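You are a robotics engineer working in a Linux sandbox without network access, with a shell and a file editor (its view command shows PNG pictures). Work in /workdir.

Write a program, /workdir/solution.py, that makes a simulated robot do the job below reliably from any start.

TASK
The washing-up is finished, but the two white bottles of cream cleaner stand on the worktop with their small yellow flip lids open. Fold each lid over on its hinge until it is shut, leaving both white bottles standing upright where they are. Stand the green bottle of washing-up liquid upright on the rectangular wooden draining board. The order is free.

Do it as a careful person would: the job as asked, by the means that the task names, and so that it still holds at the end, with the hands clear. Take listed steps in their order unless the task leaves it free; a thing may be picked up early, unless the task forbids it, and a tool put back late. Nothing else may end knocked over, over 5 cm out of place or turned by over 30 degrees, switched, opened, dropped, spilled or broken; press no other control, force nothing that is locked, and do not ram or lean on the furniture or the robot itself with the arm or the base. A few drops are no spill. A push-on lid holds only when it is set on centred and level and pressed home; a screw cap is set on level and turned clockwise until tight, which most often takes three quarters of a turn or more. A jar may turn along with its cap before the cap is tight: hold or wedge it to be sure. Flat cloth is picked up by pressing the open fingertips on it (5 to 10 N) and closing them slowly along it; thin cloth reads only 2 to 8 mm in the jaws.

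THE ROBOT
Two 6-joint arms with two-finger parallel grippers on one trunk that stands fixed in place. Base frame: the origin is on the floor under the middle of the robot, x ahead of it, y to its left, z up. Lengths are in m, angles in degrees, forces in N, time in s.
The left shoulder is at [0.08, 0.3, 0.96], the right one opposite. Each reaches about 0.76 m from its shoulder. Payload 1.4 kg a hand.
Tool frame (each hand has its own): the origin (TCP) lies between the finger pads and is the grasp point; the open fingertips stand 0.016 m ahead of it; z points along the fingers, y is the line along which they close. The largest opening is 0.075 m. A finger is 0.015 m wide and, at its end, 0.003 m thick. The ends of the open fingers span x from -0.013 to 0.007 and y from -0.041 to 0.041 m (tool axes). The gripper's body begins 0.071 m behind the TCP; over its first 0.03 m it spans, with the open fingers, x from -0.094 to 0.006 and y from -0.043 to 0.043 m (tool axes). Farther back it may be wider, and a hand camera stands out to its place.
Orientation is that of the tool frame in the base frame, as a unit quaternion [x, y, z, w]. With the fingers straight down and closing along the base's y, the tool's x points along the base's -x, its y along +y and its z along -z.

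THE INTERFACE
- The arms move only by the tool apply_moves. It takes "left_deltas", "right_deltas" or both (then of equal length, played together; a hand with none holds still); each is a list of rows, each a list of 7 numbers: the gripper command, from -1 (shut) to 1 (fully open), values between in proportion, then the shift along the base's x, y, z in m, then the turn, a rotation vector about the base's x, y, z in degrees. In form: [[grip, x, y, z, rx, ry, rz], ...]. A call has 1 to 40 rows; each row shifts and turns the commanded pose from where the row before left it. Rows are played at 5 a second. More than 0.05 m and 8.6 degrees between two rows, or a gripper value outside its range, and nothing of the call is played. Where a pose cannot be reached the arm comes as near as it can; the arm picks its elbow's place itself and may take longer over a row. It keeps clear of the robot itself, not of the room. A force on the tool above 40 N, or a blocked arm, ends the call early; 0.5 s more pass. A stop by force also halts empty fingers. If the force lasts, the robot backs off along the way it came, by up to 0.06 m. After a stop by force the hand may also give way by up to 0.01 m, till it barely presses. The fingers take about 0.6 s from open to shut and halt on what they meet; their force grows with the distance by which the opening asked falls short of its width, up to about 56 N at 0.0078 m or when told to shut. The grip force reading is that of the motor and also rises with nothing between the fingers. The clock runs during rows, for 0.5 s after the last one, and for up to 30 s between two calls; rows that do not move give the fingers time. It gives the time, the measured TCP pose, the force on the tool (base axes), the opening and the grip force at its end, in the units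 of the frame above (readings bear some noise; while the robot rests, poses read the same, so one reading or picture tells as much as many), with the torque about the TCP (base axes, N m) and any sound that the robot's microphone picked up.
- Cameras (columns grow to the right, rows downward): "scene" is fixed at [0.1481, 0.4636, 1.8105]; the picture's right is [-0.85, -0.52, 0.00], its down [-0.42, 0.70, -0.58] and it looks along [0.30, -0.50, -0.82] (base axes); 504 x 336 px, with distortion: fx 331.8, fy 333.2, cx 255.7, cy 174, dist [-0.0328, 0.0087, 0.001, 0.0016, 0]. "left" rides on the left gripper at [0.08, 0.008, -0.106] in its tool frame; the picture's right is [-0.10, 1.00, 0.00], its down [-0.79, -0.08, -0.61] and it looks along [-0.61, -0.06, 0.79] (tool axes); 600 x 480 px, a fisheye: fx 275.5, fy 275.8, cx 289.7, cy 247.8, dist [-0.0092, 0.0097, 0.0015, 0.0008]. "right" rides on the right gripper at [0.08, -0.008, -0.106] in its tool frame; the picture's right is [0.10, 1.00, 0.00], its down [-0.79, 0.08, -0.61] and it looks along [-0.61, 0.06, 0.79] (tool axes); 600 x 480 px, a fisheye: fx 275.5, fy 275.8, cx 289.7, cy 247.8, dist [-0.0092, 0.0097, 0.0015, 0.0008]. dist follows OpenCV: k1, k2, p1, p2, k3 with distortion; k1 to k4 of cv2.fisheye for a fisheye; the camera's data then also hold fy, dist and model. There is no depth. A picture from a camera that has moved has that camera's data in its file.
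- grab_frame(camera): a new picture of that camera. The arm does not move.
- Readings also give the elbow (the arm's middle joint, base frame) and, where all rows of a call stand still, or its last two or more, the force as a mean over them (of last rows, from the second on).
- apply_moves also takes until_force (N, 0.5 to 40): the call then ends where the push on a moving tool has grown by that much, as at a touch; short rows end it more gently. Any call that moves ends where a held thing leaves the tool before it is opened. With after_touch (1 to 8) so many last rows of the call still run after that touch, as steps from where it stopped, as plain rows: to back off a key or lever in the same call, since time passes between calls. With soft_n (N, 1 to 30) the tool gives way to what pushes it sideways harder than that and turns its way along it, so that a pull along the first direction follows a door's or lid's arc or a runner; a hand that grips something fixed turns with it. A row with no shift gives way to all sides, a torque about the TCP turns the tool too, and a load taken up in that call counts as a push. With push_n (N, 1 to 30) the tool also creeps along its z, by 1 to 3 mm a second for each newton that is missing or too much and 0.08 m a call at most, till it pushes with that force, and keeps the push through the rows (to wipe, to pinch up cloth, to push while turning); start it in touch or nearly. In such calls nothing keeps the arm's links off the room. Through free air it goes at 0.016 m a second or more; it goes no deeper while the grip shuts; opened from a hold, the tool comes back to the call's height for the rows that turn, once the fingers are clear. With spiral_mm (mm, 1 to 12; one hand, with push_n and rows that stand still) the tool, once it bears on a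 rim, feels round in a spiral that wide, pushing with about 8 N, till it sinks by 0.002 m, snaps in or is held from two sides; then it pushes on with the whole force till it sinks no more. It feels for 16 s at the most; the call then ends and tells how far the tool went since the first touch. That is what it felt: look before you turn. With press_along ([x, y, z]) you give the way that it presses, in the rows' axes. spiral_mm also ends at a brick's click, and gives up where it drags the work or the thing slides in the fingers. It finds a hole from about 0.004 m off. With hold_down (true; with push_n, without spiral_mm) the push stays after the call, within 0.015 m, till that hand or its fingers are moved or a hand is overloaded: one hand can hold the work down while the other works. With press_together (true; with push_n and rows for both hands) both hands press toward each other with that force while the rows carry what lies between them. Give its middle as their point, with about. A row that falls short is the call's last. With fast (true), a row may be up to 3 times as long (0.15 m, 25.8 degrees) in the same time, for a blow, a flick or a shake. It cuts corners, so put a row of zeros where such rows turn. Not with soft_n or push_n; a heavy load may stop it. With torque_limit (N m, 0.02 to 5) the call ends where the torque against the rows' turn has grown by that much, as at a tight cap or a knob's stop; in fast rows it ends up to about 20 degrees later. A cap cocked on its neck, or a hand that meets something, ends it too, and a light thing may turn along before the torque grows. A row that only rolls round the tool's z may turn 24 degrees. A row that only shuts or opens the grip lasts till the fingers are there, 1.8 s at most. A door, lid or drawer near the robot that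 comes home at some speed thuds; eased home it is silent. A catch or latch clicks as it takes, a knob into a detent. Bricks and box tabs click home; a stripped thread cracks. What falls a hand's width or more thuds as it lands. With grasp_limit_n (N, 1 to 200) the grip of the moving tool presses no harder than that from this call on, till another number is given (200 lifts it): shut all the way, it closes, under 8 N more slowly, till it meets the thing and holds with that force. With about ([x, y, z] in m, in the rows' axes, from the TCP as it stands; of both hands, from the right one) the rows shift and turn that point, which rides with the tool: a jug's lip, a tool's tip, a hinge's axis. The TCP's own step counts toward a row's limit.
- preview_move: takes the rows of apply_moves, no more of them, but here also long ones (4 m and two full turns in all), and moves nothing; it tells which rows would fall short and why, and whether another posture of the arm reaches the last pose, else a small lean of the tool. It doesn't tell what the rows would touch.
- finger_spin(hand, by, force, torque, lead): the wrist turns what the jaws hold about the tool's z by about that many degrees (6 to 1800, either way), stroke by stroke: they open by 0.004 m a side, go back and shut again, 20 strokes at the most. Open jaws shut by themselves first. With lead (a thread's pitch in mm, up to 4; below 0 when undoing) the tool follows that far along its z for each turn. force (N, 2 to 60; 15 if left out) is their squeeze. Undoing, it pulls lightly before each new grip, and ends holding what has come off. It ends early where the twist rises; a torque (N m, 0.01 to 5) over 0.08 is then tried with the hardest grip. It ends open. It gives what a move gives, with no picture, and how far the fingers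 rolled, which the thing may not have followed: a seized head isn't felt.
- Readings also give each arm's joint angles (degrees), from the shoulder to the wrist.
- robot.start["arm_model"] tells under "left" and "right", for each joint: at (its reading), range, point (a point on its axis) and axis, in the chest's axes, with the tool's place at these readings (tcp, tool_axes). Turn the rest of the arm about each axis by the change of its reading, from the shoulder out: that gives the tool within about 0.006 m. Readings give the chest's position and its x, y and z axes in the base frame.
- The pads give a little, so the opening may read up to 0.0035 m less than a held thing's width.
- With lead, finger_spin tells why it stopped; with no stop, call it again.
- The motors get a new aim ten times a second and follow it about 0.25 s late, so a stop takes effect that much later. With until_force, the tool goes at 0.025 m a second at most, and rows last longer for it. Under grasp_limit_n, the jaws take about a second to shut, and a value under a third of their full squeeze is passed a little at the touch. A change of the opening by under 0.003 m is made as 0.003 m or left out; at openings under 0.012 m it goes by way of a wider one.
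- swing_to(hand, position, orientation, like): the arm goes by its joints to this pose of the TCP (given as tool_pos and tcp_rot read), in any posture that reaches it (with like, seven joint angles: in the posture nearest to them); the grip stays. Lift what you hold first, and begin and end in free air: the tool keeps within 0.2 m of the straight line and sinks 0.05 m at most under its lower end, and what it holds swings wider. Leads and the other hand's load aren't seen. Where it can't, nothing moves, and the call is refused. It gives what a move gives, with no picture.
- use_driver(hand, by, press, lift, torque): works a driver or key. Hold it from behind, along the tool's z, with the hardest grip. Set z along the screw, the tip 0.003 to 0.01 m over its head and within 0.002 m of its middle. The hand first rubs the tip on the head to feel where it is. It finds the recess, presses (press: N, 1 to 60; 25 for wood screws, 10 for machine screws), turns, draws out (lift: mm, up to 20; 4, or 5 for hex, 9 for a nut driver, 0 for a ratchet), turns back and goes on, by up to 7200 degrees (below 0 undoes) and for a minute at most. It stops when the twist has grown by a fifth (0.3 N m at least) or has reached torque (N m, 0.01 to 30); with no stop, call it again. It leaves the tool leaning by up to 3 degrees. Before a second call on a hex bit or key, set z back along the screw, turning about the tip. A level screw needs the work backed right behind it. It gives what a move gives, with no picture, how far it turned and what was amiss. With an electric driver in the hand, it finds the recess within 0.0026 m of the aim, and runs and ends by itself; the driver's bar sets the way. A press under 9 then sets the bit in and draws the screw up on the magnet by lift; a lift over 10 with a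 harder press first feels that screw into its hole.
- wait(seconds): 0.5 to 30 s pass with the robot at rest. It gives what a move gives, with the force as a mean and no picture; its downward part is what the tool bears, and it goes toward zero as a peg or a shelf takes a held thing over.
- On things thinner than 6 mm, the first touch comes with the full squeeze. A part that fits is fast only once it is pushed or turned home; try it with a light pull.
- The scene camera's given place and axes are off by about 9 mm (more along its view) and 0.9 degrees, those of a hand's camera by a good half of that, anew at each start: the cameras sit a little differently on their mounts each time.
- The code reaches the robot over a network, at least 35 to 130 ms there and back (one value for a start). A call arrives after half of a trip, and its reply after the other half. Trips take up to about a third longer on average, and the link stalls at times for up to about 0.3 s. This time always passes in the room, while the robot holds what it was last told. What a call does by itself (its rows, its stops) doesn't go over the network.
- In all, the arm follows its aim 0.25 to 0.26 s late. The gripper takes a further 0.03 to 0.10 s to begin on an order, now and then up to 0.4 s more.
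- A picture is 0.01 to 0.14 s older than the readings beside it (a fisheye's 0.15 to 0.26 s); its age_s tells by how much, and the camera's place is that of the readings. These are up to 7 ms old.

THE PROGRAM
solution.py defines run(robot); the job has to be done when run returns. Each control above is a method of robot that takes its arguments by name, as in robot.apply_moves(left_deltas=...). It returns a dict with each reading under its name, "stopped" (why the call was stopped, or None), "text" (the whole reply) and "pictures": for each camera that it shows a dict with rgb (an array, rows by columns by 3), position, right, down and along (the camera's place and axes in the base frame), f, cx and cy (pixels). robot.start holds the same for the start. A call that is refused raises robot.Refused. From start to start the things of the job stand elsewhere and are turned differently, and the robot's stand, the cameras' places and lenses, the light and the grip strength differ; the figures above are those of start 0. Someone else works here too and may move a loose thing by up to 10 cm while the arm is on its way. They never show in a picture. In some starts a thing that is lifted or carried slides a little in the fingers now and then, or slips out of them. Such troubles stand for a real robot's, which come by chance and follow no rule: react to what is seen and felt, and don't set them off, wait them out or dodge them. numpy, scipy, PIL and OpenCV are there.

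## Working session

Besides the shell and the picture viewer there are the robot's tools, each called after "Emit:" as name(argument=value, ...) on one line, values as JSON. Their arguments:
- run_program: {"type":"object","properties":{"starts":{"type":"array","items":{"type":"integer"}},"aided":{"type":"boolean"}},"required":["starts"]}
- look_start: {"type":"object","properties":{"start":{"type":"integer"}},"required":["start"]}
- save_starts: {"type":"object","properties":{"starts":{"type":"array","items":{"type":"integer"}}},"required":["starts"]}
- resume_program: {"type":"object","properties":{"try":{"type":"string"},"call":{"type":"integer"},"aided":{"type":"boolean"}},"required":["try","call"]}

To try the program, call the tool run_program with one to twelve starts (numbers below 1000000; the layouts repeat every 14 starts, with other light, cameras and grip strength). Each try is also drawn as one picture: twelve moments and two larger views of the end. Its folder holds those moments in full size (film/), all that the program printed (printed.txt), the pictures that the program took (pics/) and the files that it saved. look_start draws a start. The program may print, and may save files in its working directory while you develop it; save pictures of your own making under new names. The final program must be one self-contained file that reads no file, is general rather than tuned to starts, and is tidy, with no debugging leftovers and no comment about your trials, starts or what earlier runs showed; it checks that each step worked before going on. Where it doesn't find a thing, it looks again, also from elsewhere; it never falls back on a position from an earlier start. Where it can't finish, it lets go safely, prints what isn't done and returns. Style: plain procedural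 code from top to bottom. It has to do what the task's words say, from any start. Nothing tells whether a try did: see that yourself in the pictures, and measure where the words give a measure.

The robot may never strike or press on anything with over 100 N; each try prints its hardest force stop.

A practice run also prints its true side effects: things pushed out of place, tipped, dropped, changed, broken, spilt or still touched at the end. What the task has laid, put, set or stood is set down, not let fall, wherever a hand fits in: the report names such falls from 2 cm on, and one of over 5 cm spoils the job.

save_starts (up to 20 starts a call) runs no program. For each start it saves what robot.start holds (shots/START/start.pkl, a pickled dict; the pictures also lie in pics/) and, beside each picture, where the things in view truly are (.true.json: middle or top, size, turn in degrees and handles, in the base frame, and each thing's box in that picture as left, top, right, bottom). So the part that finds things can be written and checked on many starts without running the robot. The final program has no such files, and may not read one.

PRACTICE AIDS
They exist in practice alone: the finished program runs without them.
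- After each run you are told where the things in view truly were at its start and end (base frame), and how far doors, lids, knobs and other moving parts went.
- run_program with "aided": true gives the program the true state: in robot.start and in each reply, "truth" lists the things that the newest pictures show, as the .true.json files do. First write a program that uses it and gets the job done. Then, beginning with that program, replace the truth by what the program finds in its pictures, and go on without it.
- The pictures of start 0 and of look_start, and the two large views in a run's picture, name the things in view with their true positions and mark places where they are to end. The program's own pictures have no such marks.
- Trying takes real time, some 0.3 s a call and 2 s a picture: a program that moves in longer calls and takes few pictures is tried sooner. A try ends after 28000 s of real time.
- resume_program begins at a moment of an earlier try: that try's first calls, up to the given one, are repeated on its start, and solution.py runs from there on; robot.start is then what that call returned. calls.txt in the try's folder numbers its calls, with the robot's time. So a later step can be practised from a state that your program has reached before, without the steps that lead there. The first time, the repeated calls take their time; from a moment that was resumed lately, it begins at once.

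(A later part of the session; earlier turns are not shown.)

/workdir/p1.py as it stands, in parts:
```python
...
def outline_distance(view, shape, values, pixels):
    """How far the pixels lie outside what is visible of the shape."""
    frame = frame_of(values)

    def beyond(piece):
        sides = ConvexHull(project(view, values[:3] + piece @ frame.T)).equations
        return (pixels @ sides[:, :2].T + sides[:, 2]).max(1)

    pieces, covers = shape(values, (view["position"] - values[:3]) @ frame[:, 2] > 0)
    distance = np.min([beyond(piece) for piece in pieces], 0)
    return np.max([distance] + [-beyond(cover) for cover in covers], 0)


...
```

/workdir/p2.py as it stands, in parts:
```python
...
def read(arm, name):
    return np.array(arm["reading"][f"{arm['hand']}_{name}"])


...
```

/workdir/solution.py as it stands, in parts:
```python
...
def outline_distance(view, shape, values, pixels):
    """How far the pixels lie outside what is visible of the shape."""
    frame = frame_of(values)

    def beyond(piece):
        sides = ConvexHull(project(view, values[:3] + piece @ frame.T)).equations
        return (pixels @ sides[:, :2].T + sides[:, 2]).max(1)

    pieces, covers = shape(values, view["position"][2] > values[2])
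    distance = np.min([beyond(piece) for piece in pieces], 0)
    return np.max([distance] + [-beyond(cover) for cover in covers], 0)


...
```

```bash
cd /workdir; cat dbg.py; cat sm.py
```

```text
import pickle as _pk
np.set_printoptions(precision=4, suppress=True, linewidth=200)
_LOG = open("log.txt", "w")
def note(*a):
    print(*a, file=_LOG, flush=True)
class _Spy:
    def __init__(self, robot):
        self.robot, self.start, self.last, self.n, self.k = robot, robot.start, robot.start, 0, 0
    def tr(self, r):
        out = ""
        for t in r.get("truth") or []:
            if t["name"] == "washing-up liquid":
                out += " G %s tilt %s foot %s" % (t["centre"], t["tilt"], t["foot_top_z"][0])
            if "flip lid" in t["name"] and "now" in t:
                out += " %s %s%s" % ("L2" if "second" in t["name"] else "L1", t["now"], t["pivot"])
        return out
    def apply_moves(self, **kw):
        r = self.last = self.robot.apply_moves(**kw); self.k += 1
        for h in ("left", "right"):
            if h + "_deltas" in kw:
                rows = np.array(kw[h + "_deltas"]); R = Rotation.from_quat(r[h + "_tcp_rot"]).as_matrix()
                note("%3d t%.1f %s n%d g%.2f d%s r%s -> %s y%.1f d%.1f r%.1f F%s w%.4f/%.0f" % (
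                    self.k, r["time"], h[0], len(rows), rows[-1, 0], np.round((rows[0, 1:4] if kw.get("fast") else rows[:, 1:4].sum(0)) * 1000).astype(int), np.round(rows[:, 4:].sum(0)).astype(int),
                    np.array(r[h + "_tool_pos"]), np.degrees(np.arctan2(R[1, 2], R[0, 2])), -np.degrees(np.arcsin(R[2, 2])), np.degrees(np.arcsin(R[2, 1])),
                    np.round(r[h + "_wrist_force"]).astype(int), r[h + "_grip_width"], r[h + "_grasp_force"]),
                    "TAP" if kw.get("fast") else "", r["stopped"] or "", r.get("heard") or "", self.tr(r))
        return r
    def grab_frame(self, camera):
        r = self.robot.grab_frame(camera=camera); self.k += 1
        _pk.dump(dict(pic=r["pictures"][camera], truth=r.get("truth"), r={k: v for k, v in self.last.items() if k not in ("pictures", "text", "truth")}), open("v%d.pkl" % self.k, "wb"))
        note("%3d picture %s" % (self.k, camera))
        return r
    def __getattr__(self, name):
        self.k += 1
        return getattr(self.robot, name)
def _logged(f):
    def g(*a, **k):
        out = f(*a, **k); note("    ", f.__name__, out[1] if f.__name__ == "camera_mount" else out); return out
    return g
for _n in ("find_green", "find_fallen", "find_cap", "find_whites", "find_board", "camera_mount"):
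    globals()[_n] = _logged(globals()[_n])
_run = run
def run(robot):
    _run(_Spy(robot))
import sys,re,glob,numpy as np
# sm.py NNN : one line per try
for d in sorted(glob.glob(f'runs/{sys.argv[1]}_start*'),key=lambda d:int(d.split('start')[1])):
    L=open(d+'/log.txt').read().replace('\n        ',' ').split('\n'); ev=[]; lastG=None; lastL={}
    for l in L:
        m=re.match(r' *(\d+) (t|picture)',l)
        if m: k=int(m.group(1))
        if 'find_board' in l: ev.append('S' if 'None' not in l else 'S-noboard')
        if 'find_whites' in l and l.count('array')<2: ev.append('whites%d'%l.count('array'))
        if 'find_cap None' in l: ev.append(f'{k}:nocap')
        if 'find_green None' in l: ev.append(f'{k}:nog')
        if 'camera_mount' in l and float(l.split()[-1])<0.88: ev.append('mount%.2f'%float(l.split()[-1]))
        m=re.match(r' *\d+ t\S+ (\w) n\d+ g(\S+) d\[(.*?)\].* w(\S+)/\S+(.*?)( L[12] .*| G .*)?$',l)
        if m:
            rest=m.group(5).strip()
            if 'TAP' in rest: ev.append(m.group(1)+m.group(3).split()[-1]+('!' if 'click' in rest else '')); rest=rest.replace('TAP','').replace('click','').strip()
            if rest: ev.append(f'{k}:[{rest[:50]}]')
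            if m.group(2)=='-1.00':
                w=float(m.group(4))
                if lastG is None or abs(w-lastG)>0.002: ev.append('w%.0f'%(w*1000))
                lastG=w
            else: lastG=None
    print(d[5:],' '.join(ev),'|',open(d+'/printed.txt').read().strip()[-200:])
```

```bash
cd /workdir && python3 - <<'E'
s=open('p1.py').read()
s=s.replace('''shape(values, (view["position"] - values[:3]) @ frame[:, 2] > 0)''','''shape(values, view["position"][2] > values[2])''')
open('p1.py','w').write(s)
s=open('dbg.py').read()
s=s.replace('"find_fallen", ','')
open('dbg.py','w').write(s)
E
cat p1.py p2.py > v050.py && awk 'length>100' v050.py; cat p1.py p2.py dbg.py > solution.py && OMP_NUM_THREADS=1 python3 smoke.py 036_start85; python3 -m pyflakes v050.py 2>/dev/null; head -20 runs/037_start1001/calls.txt
```

```text
r8 s9 l10 r12 r14 r16 r19 r19 r19 r27 s28 l29 r31 l34 l36 l40 l51 l56 r60 r63 r67 r72 r77 
smoke done 48 moves
1 1.8 s apply_moves
2 3.4 s apply_moves
3 4.6 s apply_moves
4 6.5 s apply_moves
5 8.1 s apply_moves
6 9.9 s apply_moves
7 10.9 s apply_moves
8 11.1 s grab_frame
9 11.4 s grab_frame
10 11.6 s grab_frame
11 13.4 s apply_moves
12 13.6 s grab_frame
13 18.3 s apply_moves
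14 18.4 s grab_frame
15 21.2 s apply_moves
16 21.3 s grab_frame
17 24.0 s apply_moves
18 25.1 s apply_moves
19 25.2 s grab_frame
20 27.7 s apply_moves
```

Emit:
run_program(starts=[1012,1013,1014,1015,1016,1017,1018,1019,1020,1021,1022,1023])

```text
start 1012: the program ran to its end; ended at 190 s after 120 calls; force stops 0; side effects: none; picture: runs/050_start1012/film.png
truly, at the start (base frame, m): cream cleaner flip lid middle [0.517, 0.141, 1.122], turned to 120.0 degrees (shut 0.0, open 150.0); second cream cleaner flip lid middle [0.497, -0.059, 1.122], turned to 120.0 degrees (shut 0.0, open 150.0); washing-up liquid middle [0.514, -0.214, 1.012], turned -156.0 degrees; draining board middle [0.75, -0.119, 0.91], turned -90.0 degrees; cream cleaner middle [0.55, 0.141, 1.003], turned 90.0 degrees; cream cleaner middle [0.53, -0.059, 1.003], turned 90.0 degrees; end top drawer middle [0.61, -0.077, 0.735], slid to 0.0 (shut 0.0, open 0.4); sink cupboard right door middle [0.423, 0.398, 0.481], turned to 0.0 degrees (shut 0.0, open 100.0)
truly, at the end (base frame, m): cream cleaner flip lid middle [0.55, 0.141, 1.11], turned to -0.0 degrees (shut 0.0, open 150.0); second cream cleaner flip lid middle [0.53, -0.059, 1.11], turned to -0.0 degrees (shut 0.0, open 150.0); washing-up liquid middle [0.735, -0.2, 1.033], turned -159.0 degrees; draining board middle [0.75, -0.119, 0.91], turned -90.0 degrees; magnetic card middle [0.457, -0.398, 1.13], turned -180.0 degrees; magnetic note pad middle [0.476, -0.398, 1.291], turned -180.0 degrees; magnetic card middle [0.541, -0.398, 1.135], turned 180.0 degrees; cream cleaner middle [0.55, 0.141, 1.003], turned 90.0 degrees; magnetic card middle [0.445, -0.398, 1.425], turned -180.0 degrees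; cream cleaner middle [0.53, -0.059, 1.003], turned 90.0 degrees; magnetic landscape picture middle [0.618, -0.398, 1.274], turned -180.0 degrees; magnetic card middle [0.458, -0.398, 1.506], turned -180.0 degrees
truly, parts that move: cream cleaner flip lid turns from 0 (shut) to 150 (open) degrees: 120 at the start, -0 to 120 on the way, -0 at the end; second cream cleaner flip lid turns from 0 (shut) to 150 (open) degrees: 120 at the start, -0 to 120 on the way, -0 at the end; end top drawer slides from 0 (shut) to 400 (open) mm: 0 at the start, 0 to 0 on the way, 0 at the end; sink cupboard right door turns from 0 (shut) to 100 (open) degrees: 0 at the start, 0 to 0 on the way, 0 at the end; microwave timer turns from 0 (shut) to 280 (open) degrees: 0 at the start, 0 to 0 on the way, 0 at the end; worktop light switch turns from -10 (shut) to 10 (open) degrees: 10 at the start, 10 to 10 on the way, 10 at the end

start 1013: the program ran to its end; ended at 122 s after 73 calls; force stops 0; side effects: none; picture: runs/050_start1013/film.png
truly, at the start (base frame, m): cream cleaner flip lid middle [0.517, 0.141, 1.122], turned to 120.0 degrees (shut 0.0, open 150.0); second cream cleaner flip lid middle [0.497, -0.059, 1.122], turned to 120.0 degrees (shut 0.0, open 150.0); washing-up liquid middle [0.506, -0.163, 1.012], turned -82.0 degrees; draining board middle [0.75, -0.119, 0.91], turned -90.0 degrees; cream cleaner middle [0.55, 0.141, 1.003], turned 90.0 degrees; cream cleaner middle [0.53, -0.059, 1.003], turned 90.0 degrees; end top drawer middle [0.61, -0.177, 0.735], slid to 0.0 (shut 0.0, open 0.4); sink cupboard right door middle [0.423, 0.298, 0.481], turned to 0.0 degrees (shut 0.0, open 100.0)
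truly, at the end (base frame, m): cream cleaner flip lid middle [0.55, 0.141, 1.11], turned to -0.0 degrees (shut 0.0, open 150.0); second cream cleaner flip lid middle [0.53, -0.059, 1.11], turned to 0.0 degrees (shut 0.0, open 150.0); washing-up liquid middle [0.735, -0.222, 1.033], turned -93.0 degrees; draining board middle [0.75, -0.119, 0.91], turned -90.0 degrees; magnetic card middle [0.457, -0.498, 1.13], turned -180.0 degrees; magnetic note pad middle [0.476, -0.498, 1.291], turned -180.0 degrees; cream cleaner middle [0.55, 0.141, 1.003], turned 90.0 degrees; magnetic card middle [0.541, -0.498, 1.135], turned 180.0 degrees; cream cleaner middle [0.53, -0.059, 1.003], turned 90.0 degrees; magnetic card middle [0.445, -0.498, 1.425], turned -180.0 degrees; magnetic landscape picture middle [0.618, -0.498, 1.274], turned -180.0 degrees
truly, parts that move: cream cleaner flip lid turns from 0 (shut) to 150 (open) degrees: 120 at the start, -0 to 120 on the way, -0 at the end; second cream cleaner flip lid turns from 0 (shut) to 150 (open) degrees: 120 at the start, 0 to 120 on the way, 0 at the end; end top drawer slides from 0 (shut) to 400 (open) mm: 0 at the start, 0 to 0 on the way, 0 at the end; sink cupboard right door turns from 0 (shut) to 100 (open) degrees: 0 at the start, 0 to 0 on the way, 0 at the end; microwave timer turns from 0 (shut) to 280 (open) degrees: 0 at the start, 0 to 0 on the way, 0 at the end; worktop light switch turns from -10 (shut) to 10 (open) degrees: 10 at the start, 10 to 10 on the way, 10 at the end

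start 1014: the program ran to its end; ended at 128 s after 80 calls; force stops 0; side effects: none; picture: runs/050_start1014/film.png
truly, at the start (base frame, m): cream cleaner flip lid middle [0.467, 0.093, 1.122], turned to 120.0 degrees (shut 0.0, open 150.0); second cream cleaner flip lid middle [0.447, -0.107, 1.122], turned to 120.0 degrees (shut 0.0, open 150.0); washing-up liquid middle [0.456, -0.327, 1.013], turned -36.0 degrees; draining board middle [0.7, -0.167, 0.91], turned -90.0 degrees; magnetic card middle [0.407, -0.448, 1.13], turned -180.0 degrees; magnetic card middle [0.491, -0.448, 1.135], turned 180.0 degrees; cream cleaner middle [0.48, -0.107, 1.003], turned 90.0 degrees; cream cleaner middle [0.5, 0.093, 1.003], turned 90.0 degrees; magnetic note pad middle [0.426, -0.448, 1.291], turned -180.0 degrees; magnetic card middle [0.652, -0.448, 1.121], turned 180.0 degrees; magnetic landscape picture middle [0.568, -0.448, 1.274], turned -180.0 degrees; wooden spatula middle [0.652, -0.06, 1.056], turned 164.0 degrees; enamel jug middle [0.656, -0.087, 1.02], turned -148.0 degrees; pastry brush middle [0.701, -0.1, 1.05], turned -67.0 degrees; end top drawer middle [0.56, -0.127, 0.735], slid to 0.0 (shut 0.0, open 0.4); wooden spoon middle [0.705, -0.036, 1.06], turned 63.0 degrees
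truly, at the end (base frame, m): cream cleaner flip lid middle [0.5, 0.093, 1.11], turned to 0.0 degrees (shut 0.0, open 150.0); second cream cleaner flip lid middle [0.48, -0.107, 1.11], turned to -0.0 degrees (shut 0.0, open 150.0); washing-up liquid middle [0.708, -0.241, 1.033], turned -27.0 degrees; draining board middle [0.7, -0.167, 0.91], turned -90.0 degrees; magnetic card middle [0.407, -0.448, 1.13], turned -180.0 degrees; magnetic card middle [0.491, -0.448, 1.135], turned 180.0 degrees; magnetic note pad middle [0.426, -0.448, 1.291], turned -180.0 degrees; cream cleaner middle [0.48, -0.107, 1.003], turned 90.0 degrees; cream cleaner middle [0.5, 0.093, 1.003], turned 90.0 degrees; magnetic card middle [0.395, -0.448, 1.425], turned -180.0 degrees; magnetic landscape picture middle [0.568, -0.448, 1.274], turned -180.0 degrees; magnetic card middle [0.652, -0.448, 1.121], turned 180.0 degrees; magnetic card middle [0.408, -0.448, 1.506], turned -180.0 degrees
truly, parts that move: cream cleaner flip lid turns from 0 (shut) to 150 (open) degrees: 120 at the start, 0 to 120 on the way, 0 at the end; second cream cleaner flip lid turns from 0 (shut) to 150 (open) degrees: 120 at the start, -0 to 120 on the way, -0 at the end; end top drawer slides from 0 (shut) to 400 (open) mm: 0 at the start, 0 to 0 on the way, 0 at the end; worktop light switch turns from -10 (shut) to 10 (open) degrees: 10 at the start, 10 to 10 on the way, 10 at the end

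start 1015: the program ran to its end; ended at 135 s after 82 calls; force stops 0; side effects: none; picture: runs/050_start1015/film.png
truly, at the start (base frame, m): cream cleaner flip lid middle [0.517, 0.21, 1.122], turned to 120.0 degrees (shut 0.0, open 150.0); second cream cleaner flip lid middle [0.497, 0.01, 1.122], turned to 120.0 degrees (shut 0.0, open 150.0); washing-up liquid middle [0.459, -0.127, 1.012], turned -64.0 degrees; draining board middle [0.75, -0.05, 0.91], turned -90.0 degrees; cream cleaner middle [0.55, 0.21, 1.003], turned 90.0 degrees; end top drawer middle [0.61, -0.277, 0.735], slid to 0.0 (shut 0.0, open 0.4); cream cleaner middle [0.53, 0.01, 1.003], turned 90.0 degrees; sink cupboard right door middle [0.423, 0.198, 0.481], turned to 0.0 degrees (shut 0.0, open 100.0)
truly, at the end (base frame, m): cream cleaner flip lid middle [0.55, 0.21, 1.11], turned to -0.0 degrees (shut 0.0, open 150.0); second cream cleaner flip lid middle [0.53, 0.01, 1.11], turned to -0.0 degrees (shut 0.0, open 150.0); washing-up liquid middle [0.706, -0.141, 1.033], turned -73.0 degrees; draining board middle [0.75, -0.05, 0.91], turned -90.0 degrees; cream cleaner middle [0.55, 0.21, 1.003], turned 90.0 degrees; magnetic card middle [0.457, -0.598, 1.13], turned -180.0 degrees; cream cleaner middle [0.53, 0.01, 1.003], turned 90.0 degrees; magnetic note pad middle [0.476, -0.598, 1.291], turned -180.0 degrees; magnetic card middle [0.541, -0.598, 1.135], turned 180.0 degrees
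truly, parts that move: cream cleaner flip lid turns from 0 (shut) to 150 (open) degrees: 120 at the start, -0 to 120 on the way, -0 at the end; second cream cleaner flip lid turns from 0 (shut) to 150 (open) degrees: 120 at the start, -0 to 120 on the way, -0 at the end; end top drawer slides from 0 (shut) to 400 (open) mm: 0 at the start, 0 to 0 on the way, 0 at the end; sink cupboard right door turns from 0 (shut) to 100 (open) degrees: 0 at the start, 0 to 0 on the way, 0 at the end; microwave timer turns from 0 (shut) to 280 (open) degrees: 0 at the start, 0 to 0 on the way, 0 at the end; worktop light switch turns from -10 (shut) to 10 (open) degrees: 10 at the start, 10 to 10 on the way, 10 at the end

start 1016: the program ran to its end; ended at 135 s after 84 calls; force stops 0; side effects: none; picture: runs/050_start1016/film.png
truly, at the start (base frame, m): cream cleaner flip lid middle [0.5, 0.27, 1.122], turned to 120.0 degrees (shut 0.0, open 150.0); second cream cleaner flip lid middle [0.48, 0.07, 1.122], turned to 120.0 degrees (shut 0.0, open 150.0); washing-up liquid middle [0.405, -0.195, 1.012], turned -48.0 degrees; draining board middle [0.733, 0.01, 0.91], turned -90.0 degrees; magnetic card middle [0.491, -0.448, 1.135], turned 180.0 degrees; magnetic card middle [0.652, -0.448, 1.121], turned 180.0 degrees; magnetic landscape picture middle [0.568, -0.448, 1.274], turned -180.0 degrees; cream cleaner middle [0.533, 0.27, 1.003], turned 90.0 degrees; end top drawer middle [0.56, -0.127, 0.735], slid to 0.0 (shut 0.0, open 0.4); magnetic card middle [0.781, -0.448, 1.222], turned -180.0 degrees; cream cleaner middle [0.513, 0.07, 1.003], turned 90.0 degrees; magnetic card middle [0.719, -0.448, 1.369], turned 180.0 degrees; magnetic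 card middle [0.788, -0.448, 1.326], turned 180.0 degrees; pastry brush middle [0.734, 0.077, 1.05], turned -67.0 degrees
truly, at the end (base frame, m): cream cleaner flip lid middle [0.533, 0.27, 1.11], turned to -0.0 degrees (shut 0.0, open 150.0); second cream cleaner flip lid middle [0.513, 0.07, 1.11], turned to -0.0 degrees (shut 0.0, open 150.0); washing-up liquid middle [0.711, -0.085, 1.032], turned -47.0 degrees; draining board middle [0.733, 0.01, 0.91], turned -90.0 degrees; magnetic card middle [0.407, -0.448, 1.13], turned -180.0 degrees; magnetic note pad middle [0.426, -0.448, 1.291], turned -180.0 degrees; magnetic card middle [0.491, -0.448, 1.135], turned 180.0 degrees; cream cleaner middle [0.533, 0.27, 1.003], turned 90.0 degrees; cream cleaner middle [0.513, 0.07, 1.003], turned 90.0 degrees; magnetic card middle [0.395, -0.448, 1.425], turned -180.0 degrees; magnetic landscape picture middle [0.568, -0.448, 1.274], turned -180.0 degrees; magnetic card middle [0.652, -0.448, 1.121], turned 180.0 degrees; magnetic card middle [0.408, -0.448, 1.506], turned -180.0 degrees
truly, parts that move: cream cleaner flip lid turns from 0 (shut) to 150 (open) degrees: 120 at the start, -0 to 120 on the way, -0 at the end; second cream cleaner flip lid turns from 0 (shut) to 150 (open) degrees: 120 at the start, -0 to 120 on the way, -0 at the end; end top drawer slides from 0 (shut) to 400 (open) mm: 0 at the start, 0 to 0 on the way, 0 at the end; microwave timer turns from 0 (shut) to 280 (open) degrees: 0 at the start, 0 to 0 on the way, 0 at the end

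start 1017: the program ran to its end; ended at 128 s after 80 calls; force stops 0; side effects: none; picture: runs/050_start1017/film.png
truly, at the start (base frame, m): cream cleaner flip lid middle [0.467, 0.1, 1.122], turned to 120.0 degrees (shut 0.0, open 150.0); second cream cleaner flip lid middle [0.447, -0.1, 1.122], turned to 120.0 degrees (shut 0.0, open 150.0); washing-up liquid middle [0.455, -0.308, 1.012], turned -20.0 degrees; draining board middle [0.7, -0.16, 0.91], turned -90.0 degrees; cream cleaner middle [0.48, -0.1, 1.003], turned 90.0 degrees; magnetic card middle [0.407, -0.498, 1.13], turned -180.0 degrees; magnetic card middle [0.491, -0.498, 1.135], turned 180.0 degrees; cream cleaner middle [0.5, 0.1, 1.003], turned 90.0 degrees; magnetic card middle [0.652, -0.498, 1.121], turned 180.0 degrees; wooden spatula middle [0.652, -0.053, 1.056], turned 164.0 degrees; magnetic landscape picture middle [0.568, -0.498, 1.274], turned -180.0 degrees; end top drawer middle [0.56, -0.177, 0.735], slid to 0.0 (shut 0.0, open 0.4); enamel jug middle [0.656, -0.08, 1.02], turned -148.0 degrees; pastry brush middle [0.701, -0.093, 1.05], turned -67.0 degrees; wooden spoon middle [0.705, -0.029, 1.06], turned 63.0 degrees
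truly, at the end (base frame, m): cream cleaner flip lid middle [0.5, 0.1, 1.11], turned to -0.0 degrees (shut 0.0, open 150.0); second cream cleaner flip lid middle [0.48, -0.1, 1.11], turned to -0.0 degrees (shut 0.0, open 150.0); washing-up liquid middle [0.707, -0.239, 1.032], turned -14.0 degrees; draining board middle [0.7, -0.16, 0.91], turned -90.0 degrees; magnetic card middle [0.407, -0.498, 1.13], turned -180.0 degrees; magnetic card middle [0.491, -0.498, 1.135], turned 180.0 degrees; magnetic note pad middle [0.426, -0.498, 1.291], turned -180.0 degrees; cream cleaner middle [0.48, -0.1, 1.003], turned 90.0 degrees; cream cleaner middle [0.5, 0.1, 1.003], turned 90.0 degrees; magnetic card middle [0.395, -0.498, 1.425], turned -180.0 degrees; magnetic landscape picture middle [0.568, -0.498, 1.274], turned -180.0 degrees; magnetic card middle [0.652, -0.498, 1.121], turned 180.0 degrees
truly, parts that move: cream cleaner flip lid turns from 0 (shut) to 150 (open) degrees: 120 at the start, -0 to 120 on the way, -0 at the end; second cream cleaner flip lid turns from 0 (shut) to 150 (open) degrees: 120 at the start, -0 to 120 on the way, -0 at the end; end top drawer slides from 0 (shut) to 400 (open) mm: 0 at the start, 0 to 0 on the way, 0 at the end; microwave timer turns from 0 (shut) to 280 (open) degrees: 0 at the start, 0 to 0 on the way, 0 at the end; worktop light switch turns from -10 (shut) to 10 (open) degrees: 10 at the start, 10 to 10 on the way, 10 at the end

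start 1018: the program ran to its end; ended at 154 s after 92 calls; force stops 0; side effects: none; picture: runs/050_start1018/film.png
truly, at the start (base frame, m): cream cleaner flip lid middle [0.517, 0.149, 1.122], turned to 120.0 degrees (shut 0.0, open 150.0); second cream cleaner flip lid middle [0.497, -0.051, 1.122], turned to 120.0 degrees (shut 0.0, open 150.0); washing-up liquid middle [0.412, -0.22, 1.012], turned 46.0 degrees; draining board middle [0.75, -0.111, 0.91], turned -90.0 degrees; magnetic card middle [0.457, -0.398, 1.13], turned -180.0 degrees; magnetic card middle [0.541, -0.398, 1.135], turned 180.0 degrees; magnetic card middle [0.702, -0.398, 1.121], turned 180.0 degrees; cream cleaner middle [0.53, -0.051, 1.003], turned 90.0 degrees; magnetic note pad middle [0.476, -0.398, 1.291], turned -180.0 degrees; magnetic landscape picture middle [0.618, -0.398, 1.274], turned -180.0 degrees; cream cleaner middle [0.55, 0.149, 1.003], turned 90.0 degrees; wooden spatula middle [0.702, -0.004, 1.056], turned 164.0 degrees; pastry brush middle [0.751, -0.044, 1.05], turned -67.0 degrees; enamel jug middle [0.706, -0.031, 1.02], turned -148.0 degrees; end top drawer middle [0.61, -0.077, 0.735], slid to 0.0 (shut 0.0, open 0.4); magnetic card middle [0.831, -0.398, 1.222], turned -180.0 degrees
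truly, at the end (base frame, m): cream cleaner flip lid middle [0.55, 0.149, 1.11], turned to -0.0 degrees (shut 0.0, open 150.0); second cream cleaner flip lid middle [0.53, -0.051, 1.11], turned to -0.0 degrees (shut 0.0, open 150.0); washing-up liquid middle [0.744, -0.205, 1.033], turned 41.0 degrees; draining board middle [0.75, -0.111, 0.91], turned -90.0 degrees; magnetic card middle [0.457, -0.398, 1.13], turned -180.0 degrees; magnetic note pad middle [0.476, -0.398, 1.291], turned -180.0 degrees; magnetic card middle [0.541, -0.398, 1.135], turned 180.0 degrees; cream cleaner middle [0.55, 0.149, 1.003], turned 90.0 degrees; magnetic card middle [0.445, -0.398, 1.425], turned -180.0 degrees; cream cleaner middle [0.53, -0.051, 1.003], turned 90.0 degrees; magnetic landscape picture middle [0.618, -0.398, 1.274], turned -180.0 degrees; magnetic card middle [0.458, -0.398, 1.506], turned -180.0 degrees
truly, parts that move: cream cleaner flip lid turns from 0 (shut) to 150 (open) degrees: 120 at the start, -0 to 120 on the way, -0 at the end; second cream cleaner flip lid turns from 0 (shut) to 150 (open) degrees: 120 at the start, -0 to 120 on the way, -0 at the end; end top drawer slides from 0 (shut) to 400 (open) mm: 0 at the start, 0 to 0 on the way, 0 at the end; sink cupboard right door turns from 0 (shut) to 100 (open) degrees: 0 at the start, 0 to 0 on the way, 0 at the end

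start 1019: the program ran to its end; ended at 140 s after 88 calls; force stops 0; side effects: none; picture: runs/050_start1019/film.png
truly, at the start (base frame, m): cream cleaner flip lid middle [0.517, 0.351, 1.122], turned to 120.0 degrees (shut 0.0, open 150.0); second cream cleaner flip lid middle [0.497, 0.151, 1.122], turned to 120.0 degrees (shut 0.0, open 150.0); washing-up liquid middle [0.497, -0.141, 1.012], turned 98.0 degrees; draining board middle [0.75, 0.091, 0.91], turned -90.0 degrees; cream cleaner middle [0.55, 0.351, 1.003], turned 90.0 degrees; cream cleaner middle [0.53, 0.151, 1.003], turned 90.0 degrees; magnetic card middle [0.457, -0.498, 1.13], turned -180.0 degrees; end top drawer middle [0.61, -0.177, 0.735], slid to 0.0 (shut 0.0, open 0.4); magnetic card middle [0.541, -0.498, 1.135], turned 180.0 degrees; sink cupboard right door middle [0.423, 0.298, 0.481], turned to 0.0 degrees (shut 0.0, open 100.0); wooden spatula middle [0.702, 0.198, 1.056], turned 164.0 degrees
truly, at the end (base frame, m): cream cleaner flip lid middle [0.55, 0.351, 1.11], turned to -0.0 degrees (shut 0.0, open 150.0); second cream cleaner flip lid middle [0.53, 0.151, 1.11], turned to -0.0 degrees (shut 0.0, open 150.0); washing-up liquid middle [0.717, -0.03, 1.032], turned 100.0 degrees; draining board middle [0.75, 0.091, 0.91], turned -90.0 degrees; magnetic card middle [0.457, -0.498, 1.13], turned -180.0 degrees; cream cleaner middle [0.55, 0.351, 1.003], turned 90.0 degrees; cream cleaner middle [0.53, 0.151, 1.003], turned 90.0 degrees; magnetic note pad middle [0.476, -0.498, 1.291], turned -180.0 degrees; magnetic card middle [0.541, -0.498, 1.135], turned 180.0 degrees; magnetic card middle [0.445, -0.498, 1.425], turned -180.0 degrees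; magnetic landscape picture middle [0.618, -0.498, 1.274], turned -180.0 degrees
truly, parts that move: cream cleaner flip lid turns from 0 (shut) to 150 (open) degrees: 120 at the start, -0 to 120 on the way, -0 at the end; second cream cleaner flip lid turns from 0 (shut) to 150 (open) degrees: 120 at the start, -0 to 120 on the way, -0 at the end; end top drawer slides from 0 (shut) to 400 (open) mm: 0 at the start, 0 to 0 on the way, 0 at the end; sink cupboard right door turns from 0 (shut) to 100 (open) degrees: 0 at the start, 0 to 0 on the way, 0 at the end; worktop light switch turns from -10 (shut) to 10 (open) degrees: 10 at the start, 10 to 10 on the way, 10 at the end

start 1020: the program ran to its end; ended at 126 s after 74 calls; force stops 0; side effects: none; picture: runs/050_start1020/film.png
truly, at the start (base frame, m): cream cleaner flip lid middle [0.517, 0.023, 1.122], turned to 120.0 degrees (shut 0.0, open 150.0); second cream cleaner flip lid middle [0.497, -0.177, 1.122], turned to 120.0 degrees (shut 0.0, open 150.0); washing-up liquid middle [0.437, -0.333, 1.012], turned 117.0 degrees; draining board middle [0.75, -0.237, 0.91], turned -90.0 degrees; cream cleaner middle [0.53, -0.177, 1.003], turned 90.0 degrees; end top drawer middle [0.61, -0.177, 0.735], slid to 0.0 (shut 0.0, open 0.4); cream cleaner middle [0.55, 0.023, 1.003], turned 90.0 degrees; magnetic card middle [0.457, -0.498, 1.13], turned -180.0 degrees; sink cupboard right door middle [0.423, 0.298, 0.481], turned to 0.0 degrees (shut 0.0, open 100.0); wooden spatula middle [0.702, -0.13, 1.056], turned 164.0 degrees
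truly, at the end (base frame, m): cream cleaner flip lid middle [0.55, 0.023, 1.11], turned to 0.0 degrees (shut 0.0, open 150.0); second cream cleaner flip lid middle [0.53, -0.177, 1.11], turned to -0.0 degrees (shut 0.0, open 150.0); washing-up liquid middle [0.738, -0.341, 1.033], turned 119.0 degrees; draining board middle [0.75, -0.237, 0.91], turned -90.0 degrees; magnetic card middle [0.457, -0.498, 1.13], turned -180.0 degrees; cream cleaner middle [0.53, -0.177, 1.003], turned 90.0 degrees; magnetic note pad middle [0.476, -0.498, 1.291], turned -180.0 degrees; magnetic card middle [0.541, -0.498, 1.135], turned 180.0 degrees; magnetic card middle [0.445, -0.498, 1.425], turned -180.0 degrees; cream cleaner middle [0.55, 0.023, 1.003], turned 90.0 degrees; magnetic landscape picture middle [0.618, -0.498, 1.274], turned -180.0 degrees
truly, parts that move: cream cleaner flip lid turns from 0 (shut) to 150 (open) degrees: 120 at the start, 0 to 120 on the way, 0 at the end; second cream cleaner flip lid turns from 0 (shut) to 150 (open) degrees: 120 at the start, -0 to 120 on the way, -0 at the end; end top drawer slides from 0 (shut) to 400 (open) mm: 0 at the start, 0 to 0 on the way, 0 at the end; sink cupboard right door turns from 0 (shut) to 100 (open) degrees: 0 at the start, 0 to 0 on the way, 0 at the end; worktop light switch turns from -10 (shut) to 10 (open) degrees: 10 at the start, 10 to 10 on the way, 10 at the end

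start 1021: the program ran to its end; ended at 125 s after 75 calls; force stops 0; side effects: none; picture: runs/050_start1021/film.png
truly, at the start (base frame, m): cream cleaner flip lid middle [0.517, 0.087, 1.122], turned to 120.0 degrees (shut 0.0, open 150.0); second cream cleaner flip lid middle [0.497, -0.113, 1.122], turned to 120.0 degrees (shut 0.0, open 150.0); washing-up liquid middle [0.404, -0.269, 1.012], turned -59.0 degrees; draining board middle [0.75, -0.173, 0.91], turned -90.0 degrees; cream cleaner middle [0.55, 0.087, 1.003], turned 90.0 degrees; cream cleaner middle [0.53, -0.113, 1.003], turned 90.0 degrees; end top drawer middle [0.61, -0.177, 0.735], slid to 0.0 (shut 0.0, open 0.4); sink cupboard right door middle [0.423, 0.298, 0.481], turned to 0.0 degrees (shut 0.0, open 100.0)
truly, at the end (base frame, m): cream cleaner flip lid middle [0.55, 0.087, 1.11], turned to -0.0 degrees (shut 0.0, open 150.0); second cream cleaner flip lid middle [0.53, -0.113, 1.11], turned to -0.0 degrees (shut 0.0, open 150.0); washing-up liquid middle [0.717, -0.271, 1.033], turned -63.0 degrees; draining board middle [0.75, -0.173, 0.91], turned -90.0 degrees; magnetic card middle [0.457, -0.498, 1.13], turned -180.0 degrees; magnetic note pad middle [0.476, -0.498, 1.291], turned -180.0 degrees; cream cleaner middle [0.53, -0.113, 1.003], turned 90.0 degrees; magnetic card middle [0.541, -0.498, 1.135], turned 180.0 degrees; cream cleaner middle [0.55, 0.087, 1.003], turned 90.0 degrees; magnetic card middle [0.445, -0.498, 1.425], turned -180.0 degrees; magnetic landscape picture middle [0.618, -0.498, 1.274], turned -180.0 degrees
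truly, parts that move: cream cleaner flip lid turns from 0 (shut) to 150 (open) degrees: 120 at the start, -0 to 120 on the way, -0 at the end; second cream cleaner flip lid turns from 0 (shut) to 150 (open) degrees: 120 at the start, -0 to 120 on the way, -0 at the end; end top drawer slides from 0 (shut) to 400 (open) mm: 0 at the start, 0 to 0 on the way, 0 at the end; sink cupboard right door turns from 0 (shut) to 100 (open) degrees: 0 at the start, 0 to 0 on the way, 0 at the end; microwave timer turns from 0 (shut) to 280 (open) degrees: 0 at the start, 0 to 0 on the way, 0 at the end

start 1022: the program ran to its end; ended at 121 s after 74 calls; force stops 0; side effects: none; picture: runs/050_start1022/film.png
truly, at the start (base frame, m): cream cleaner flip lid middle [0.517, 0.148, 1.122], turned to 120.0 degrees (shut 0.0, open 150.0); second cream cleaner flip lid middle [0.497, -0.052, 1.122], turned to 120.0 degrees (shut 0.0, open 150.0); washing-up liquid middle [0.523, -0.231, 1.012], turned 124.0 degrees; draining board middle [0.75, -0.112, 0.91], turned -90.0 degrees; cream cleaner middle [0.55, 0.148, 1.003], turned 90.0 degrees; end top drawer middle [0.61, -0.377, 0.735], slid to 0.0 (shut 0.0, open 0.4); cream cleaner middle [0.53, -0.052, 1.003], turned 90.0 degrees
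truly, at the end (base frame, m): cream cleaner flip lid middle [0.55, 0.148, 1.11], turned to -0.0 degrees (shut 0.0, open 150.0); second cream cleaner flip lid middle [0.53, -0.052, 1.11], turned to -0.0 degrees (shut 0.0, open 150.0); washing-up liquid middle [0.734, -0.203, 1.032], turned 123.0 degrees; draining board middle [0.75, -0.112, 0.91], turned -90.0 degrees; cream cleaner middle [0.55, 0.148, 1.003], turned 90.0 degrees; cream cleaner middle [0.53, -0.052, 1.003], turned 90.0 degrees
truly, parts that move: cream cleaner flip lid turns from 0 (shut) to 150 (open) degrees: 120 at the start, -0 to 120 on the way, -0 at the end; second cream cleaner flip lid turns from 0 (shut) to 150 (open) degrees: 120 at the start, -0 to 120 on the way, -0 at the end; end top drawer slides from 0 (shut) to 400 (open) mm: 0 at the start, 0 to 0 on the way, 0 at the end; worktop light switch turns from -10 (shut) to 10 (open) degrees: 10 at the start, 10 to 10 on the way, 10 at the end

start 1023: the program ran to its end; ended at 140 s after 86 calls; force stops 0; side effects: none; picture: runs/050_start1023/film.png
truly, at the start (base frame, m): cream cleaner flip lid middle [0.517, 0.17, 1.122], turned to 120.0 degrees (shut 0.0, open 150.0); second cream cleaner flip lid middle [0.497, -0.03, 1.122], turned to 120.0 degrees (shut 0.0, open 150.0); washing-up liquid middle [0.498, -0.241, 1.012], turned 124.0 degrees; draining board middle [0.75, -0.09, 0.91], turned -90.0 degrees; cream cleaner middle [0.55, 0.17, 1.003], turned 90.0 degrees; end top drawer middle [0.61, -0.277, 0.735], slid to 0.0 (shut 0.0, open 0.4); cream cleaner middle [0.53, -0.03, 1.003], turned 90.0 degrees; sink cupboard right door middle [0.423, 0.198, 0.481], turned to 0.0 degrees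 (shut 0.0, open 100.0)
truly, at the end (base frame, m): cream cleaner flip lid middle [0.55, 0.17, 1.11], turned to -0.0 degrees (shut 0.0, open 150.0); second cream cleaner flip lid middle [0.53, -0.03, 1.11], turned to 0.0 degrees (shut 0.0, open 150.0); washing-up liquid middle [0.712, -0.169, 1.033], turned 130.0 degrees; draining board middle [0.75, -0.09, 0.91], turned -90.0 degrees; cream cleaner middle [0.55, 0.17, 1.003], turned 90.0 degrees; magnetic card middle [0.457, -0.598, 1.13], turned -180.0 degrees; cream cleaner middle [0.53, -0.03, 1.003], turned 90.0 degrees; magnetic note pad middle [0.476, -0.598, 1.291], turned -180.0 degrees; magnetic card middle [0.541, -0.598, 1.135], turned 180.0 degrees
truly, parts that move: cream cleaner flip lid turns from 0 (shut) to 150 (open) degrees: 120 at the start, -0 to 120 on the way, -0 at the end; second cream cleaner flip lid turns from 0 (shut) to 150 (open) degrees: 120 at the start, 0 to 120 on the way, 0 at the end; end top drawer slides from 0 (shut) to 400 (open) mm: 0 at the start, 0 to 0 on the way, 0 at the end; sink cupboard right door turns from 0 (shut) to 100 (open) degrees: 0 at the start, 0 to 0 on the way, 0 at the end; worktop light switch turns from -10 (shut) to 10 (open) degrees: 10 at the start, 10 to 10 on the way, 10 at the end
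```

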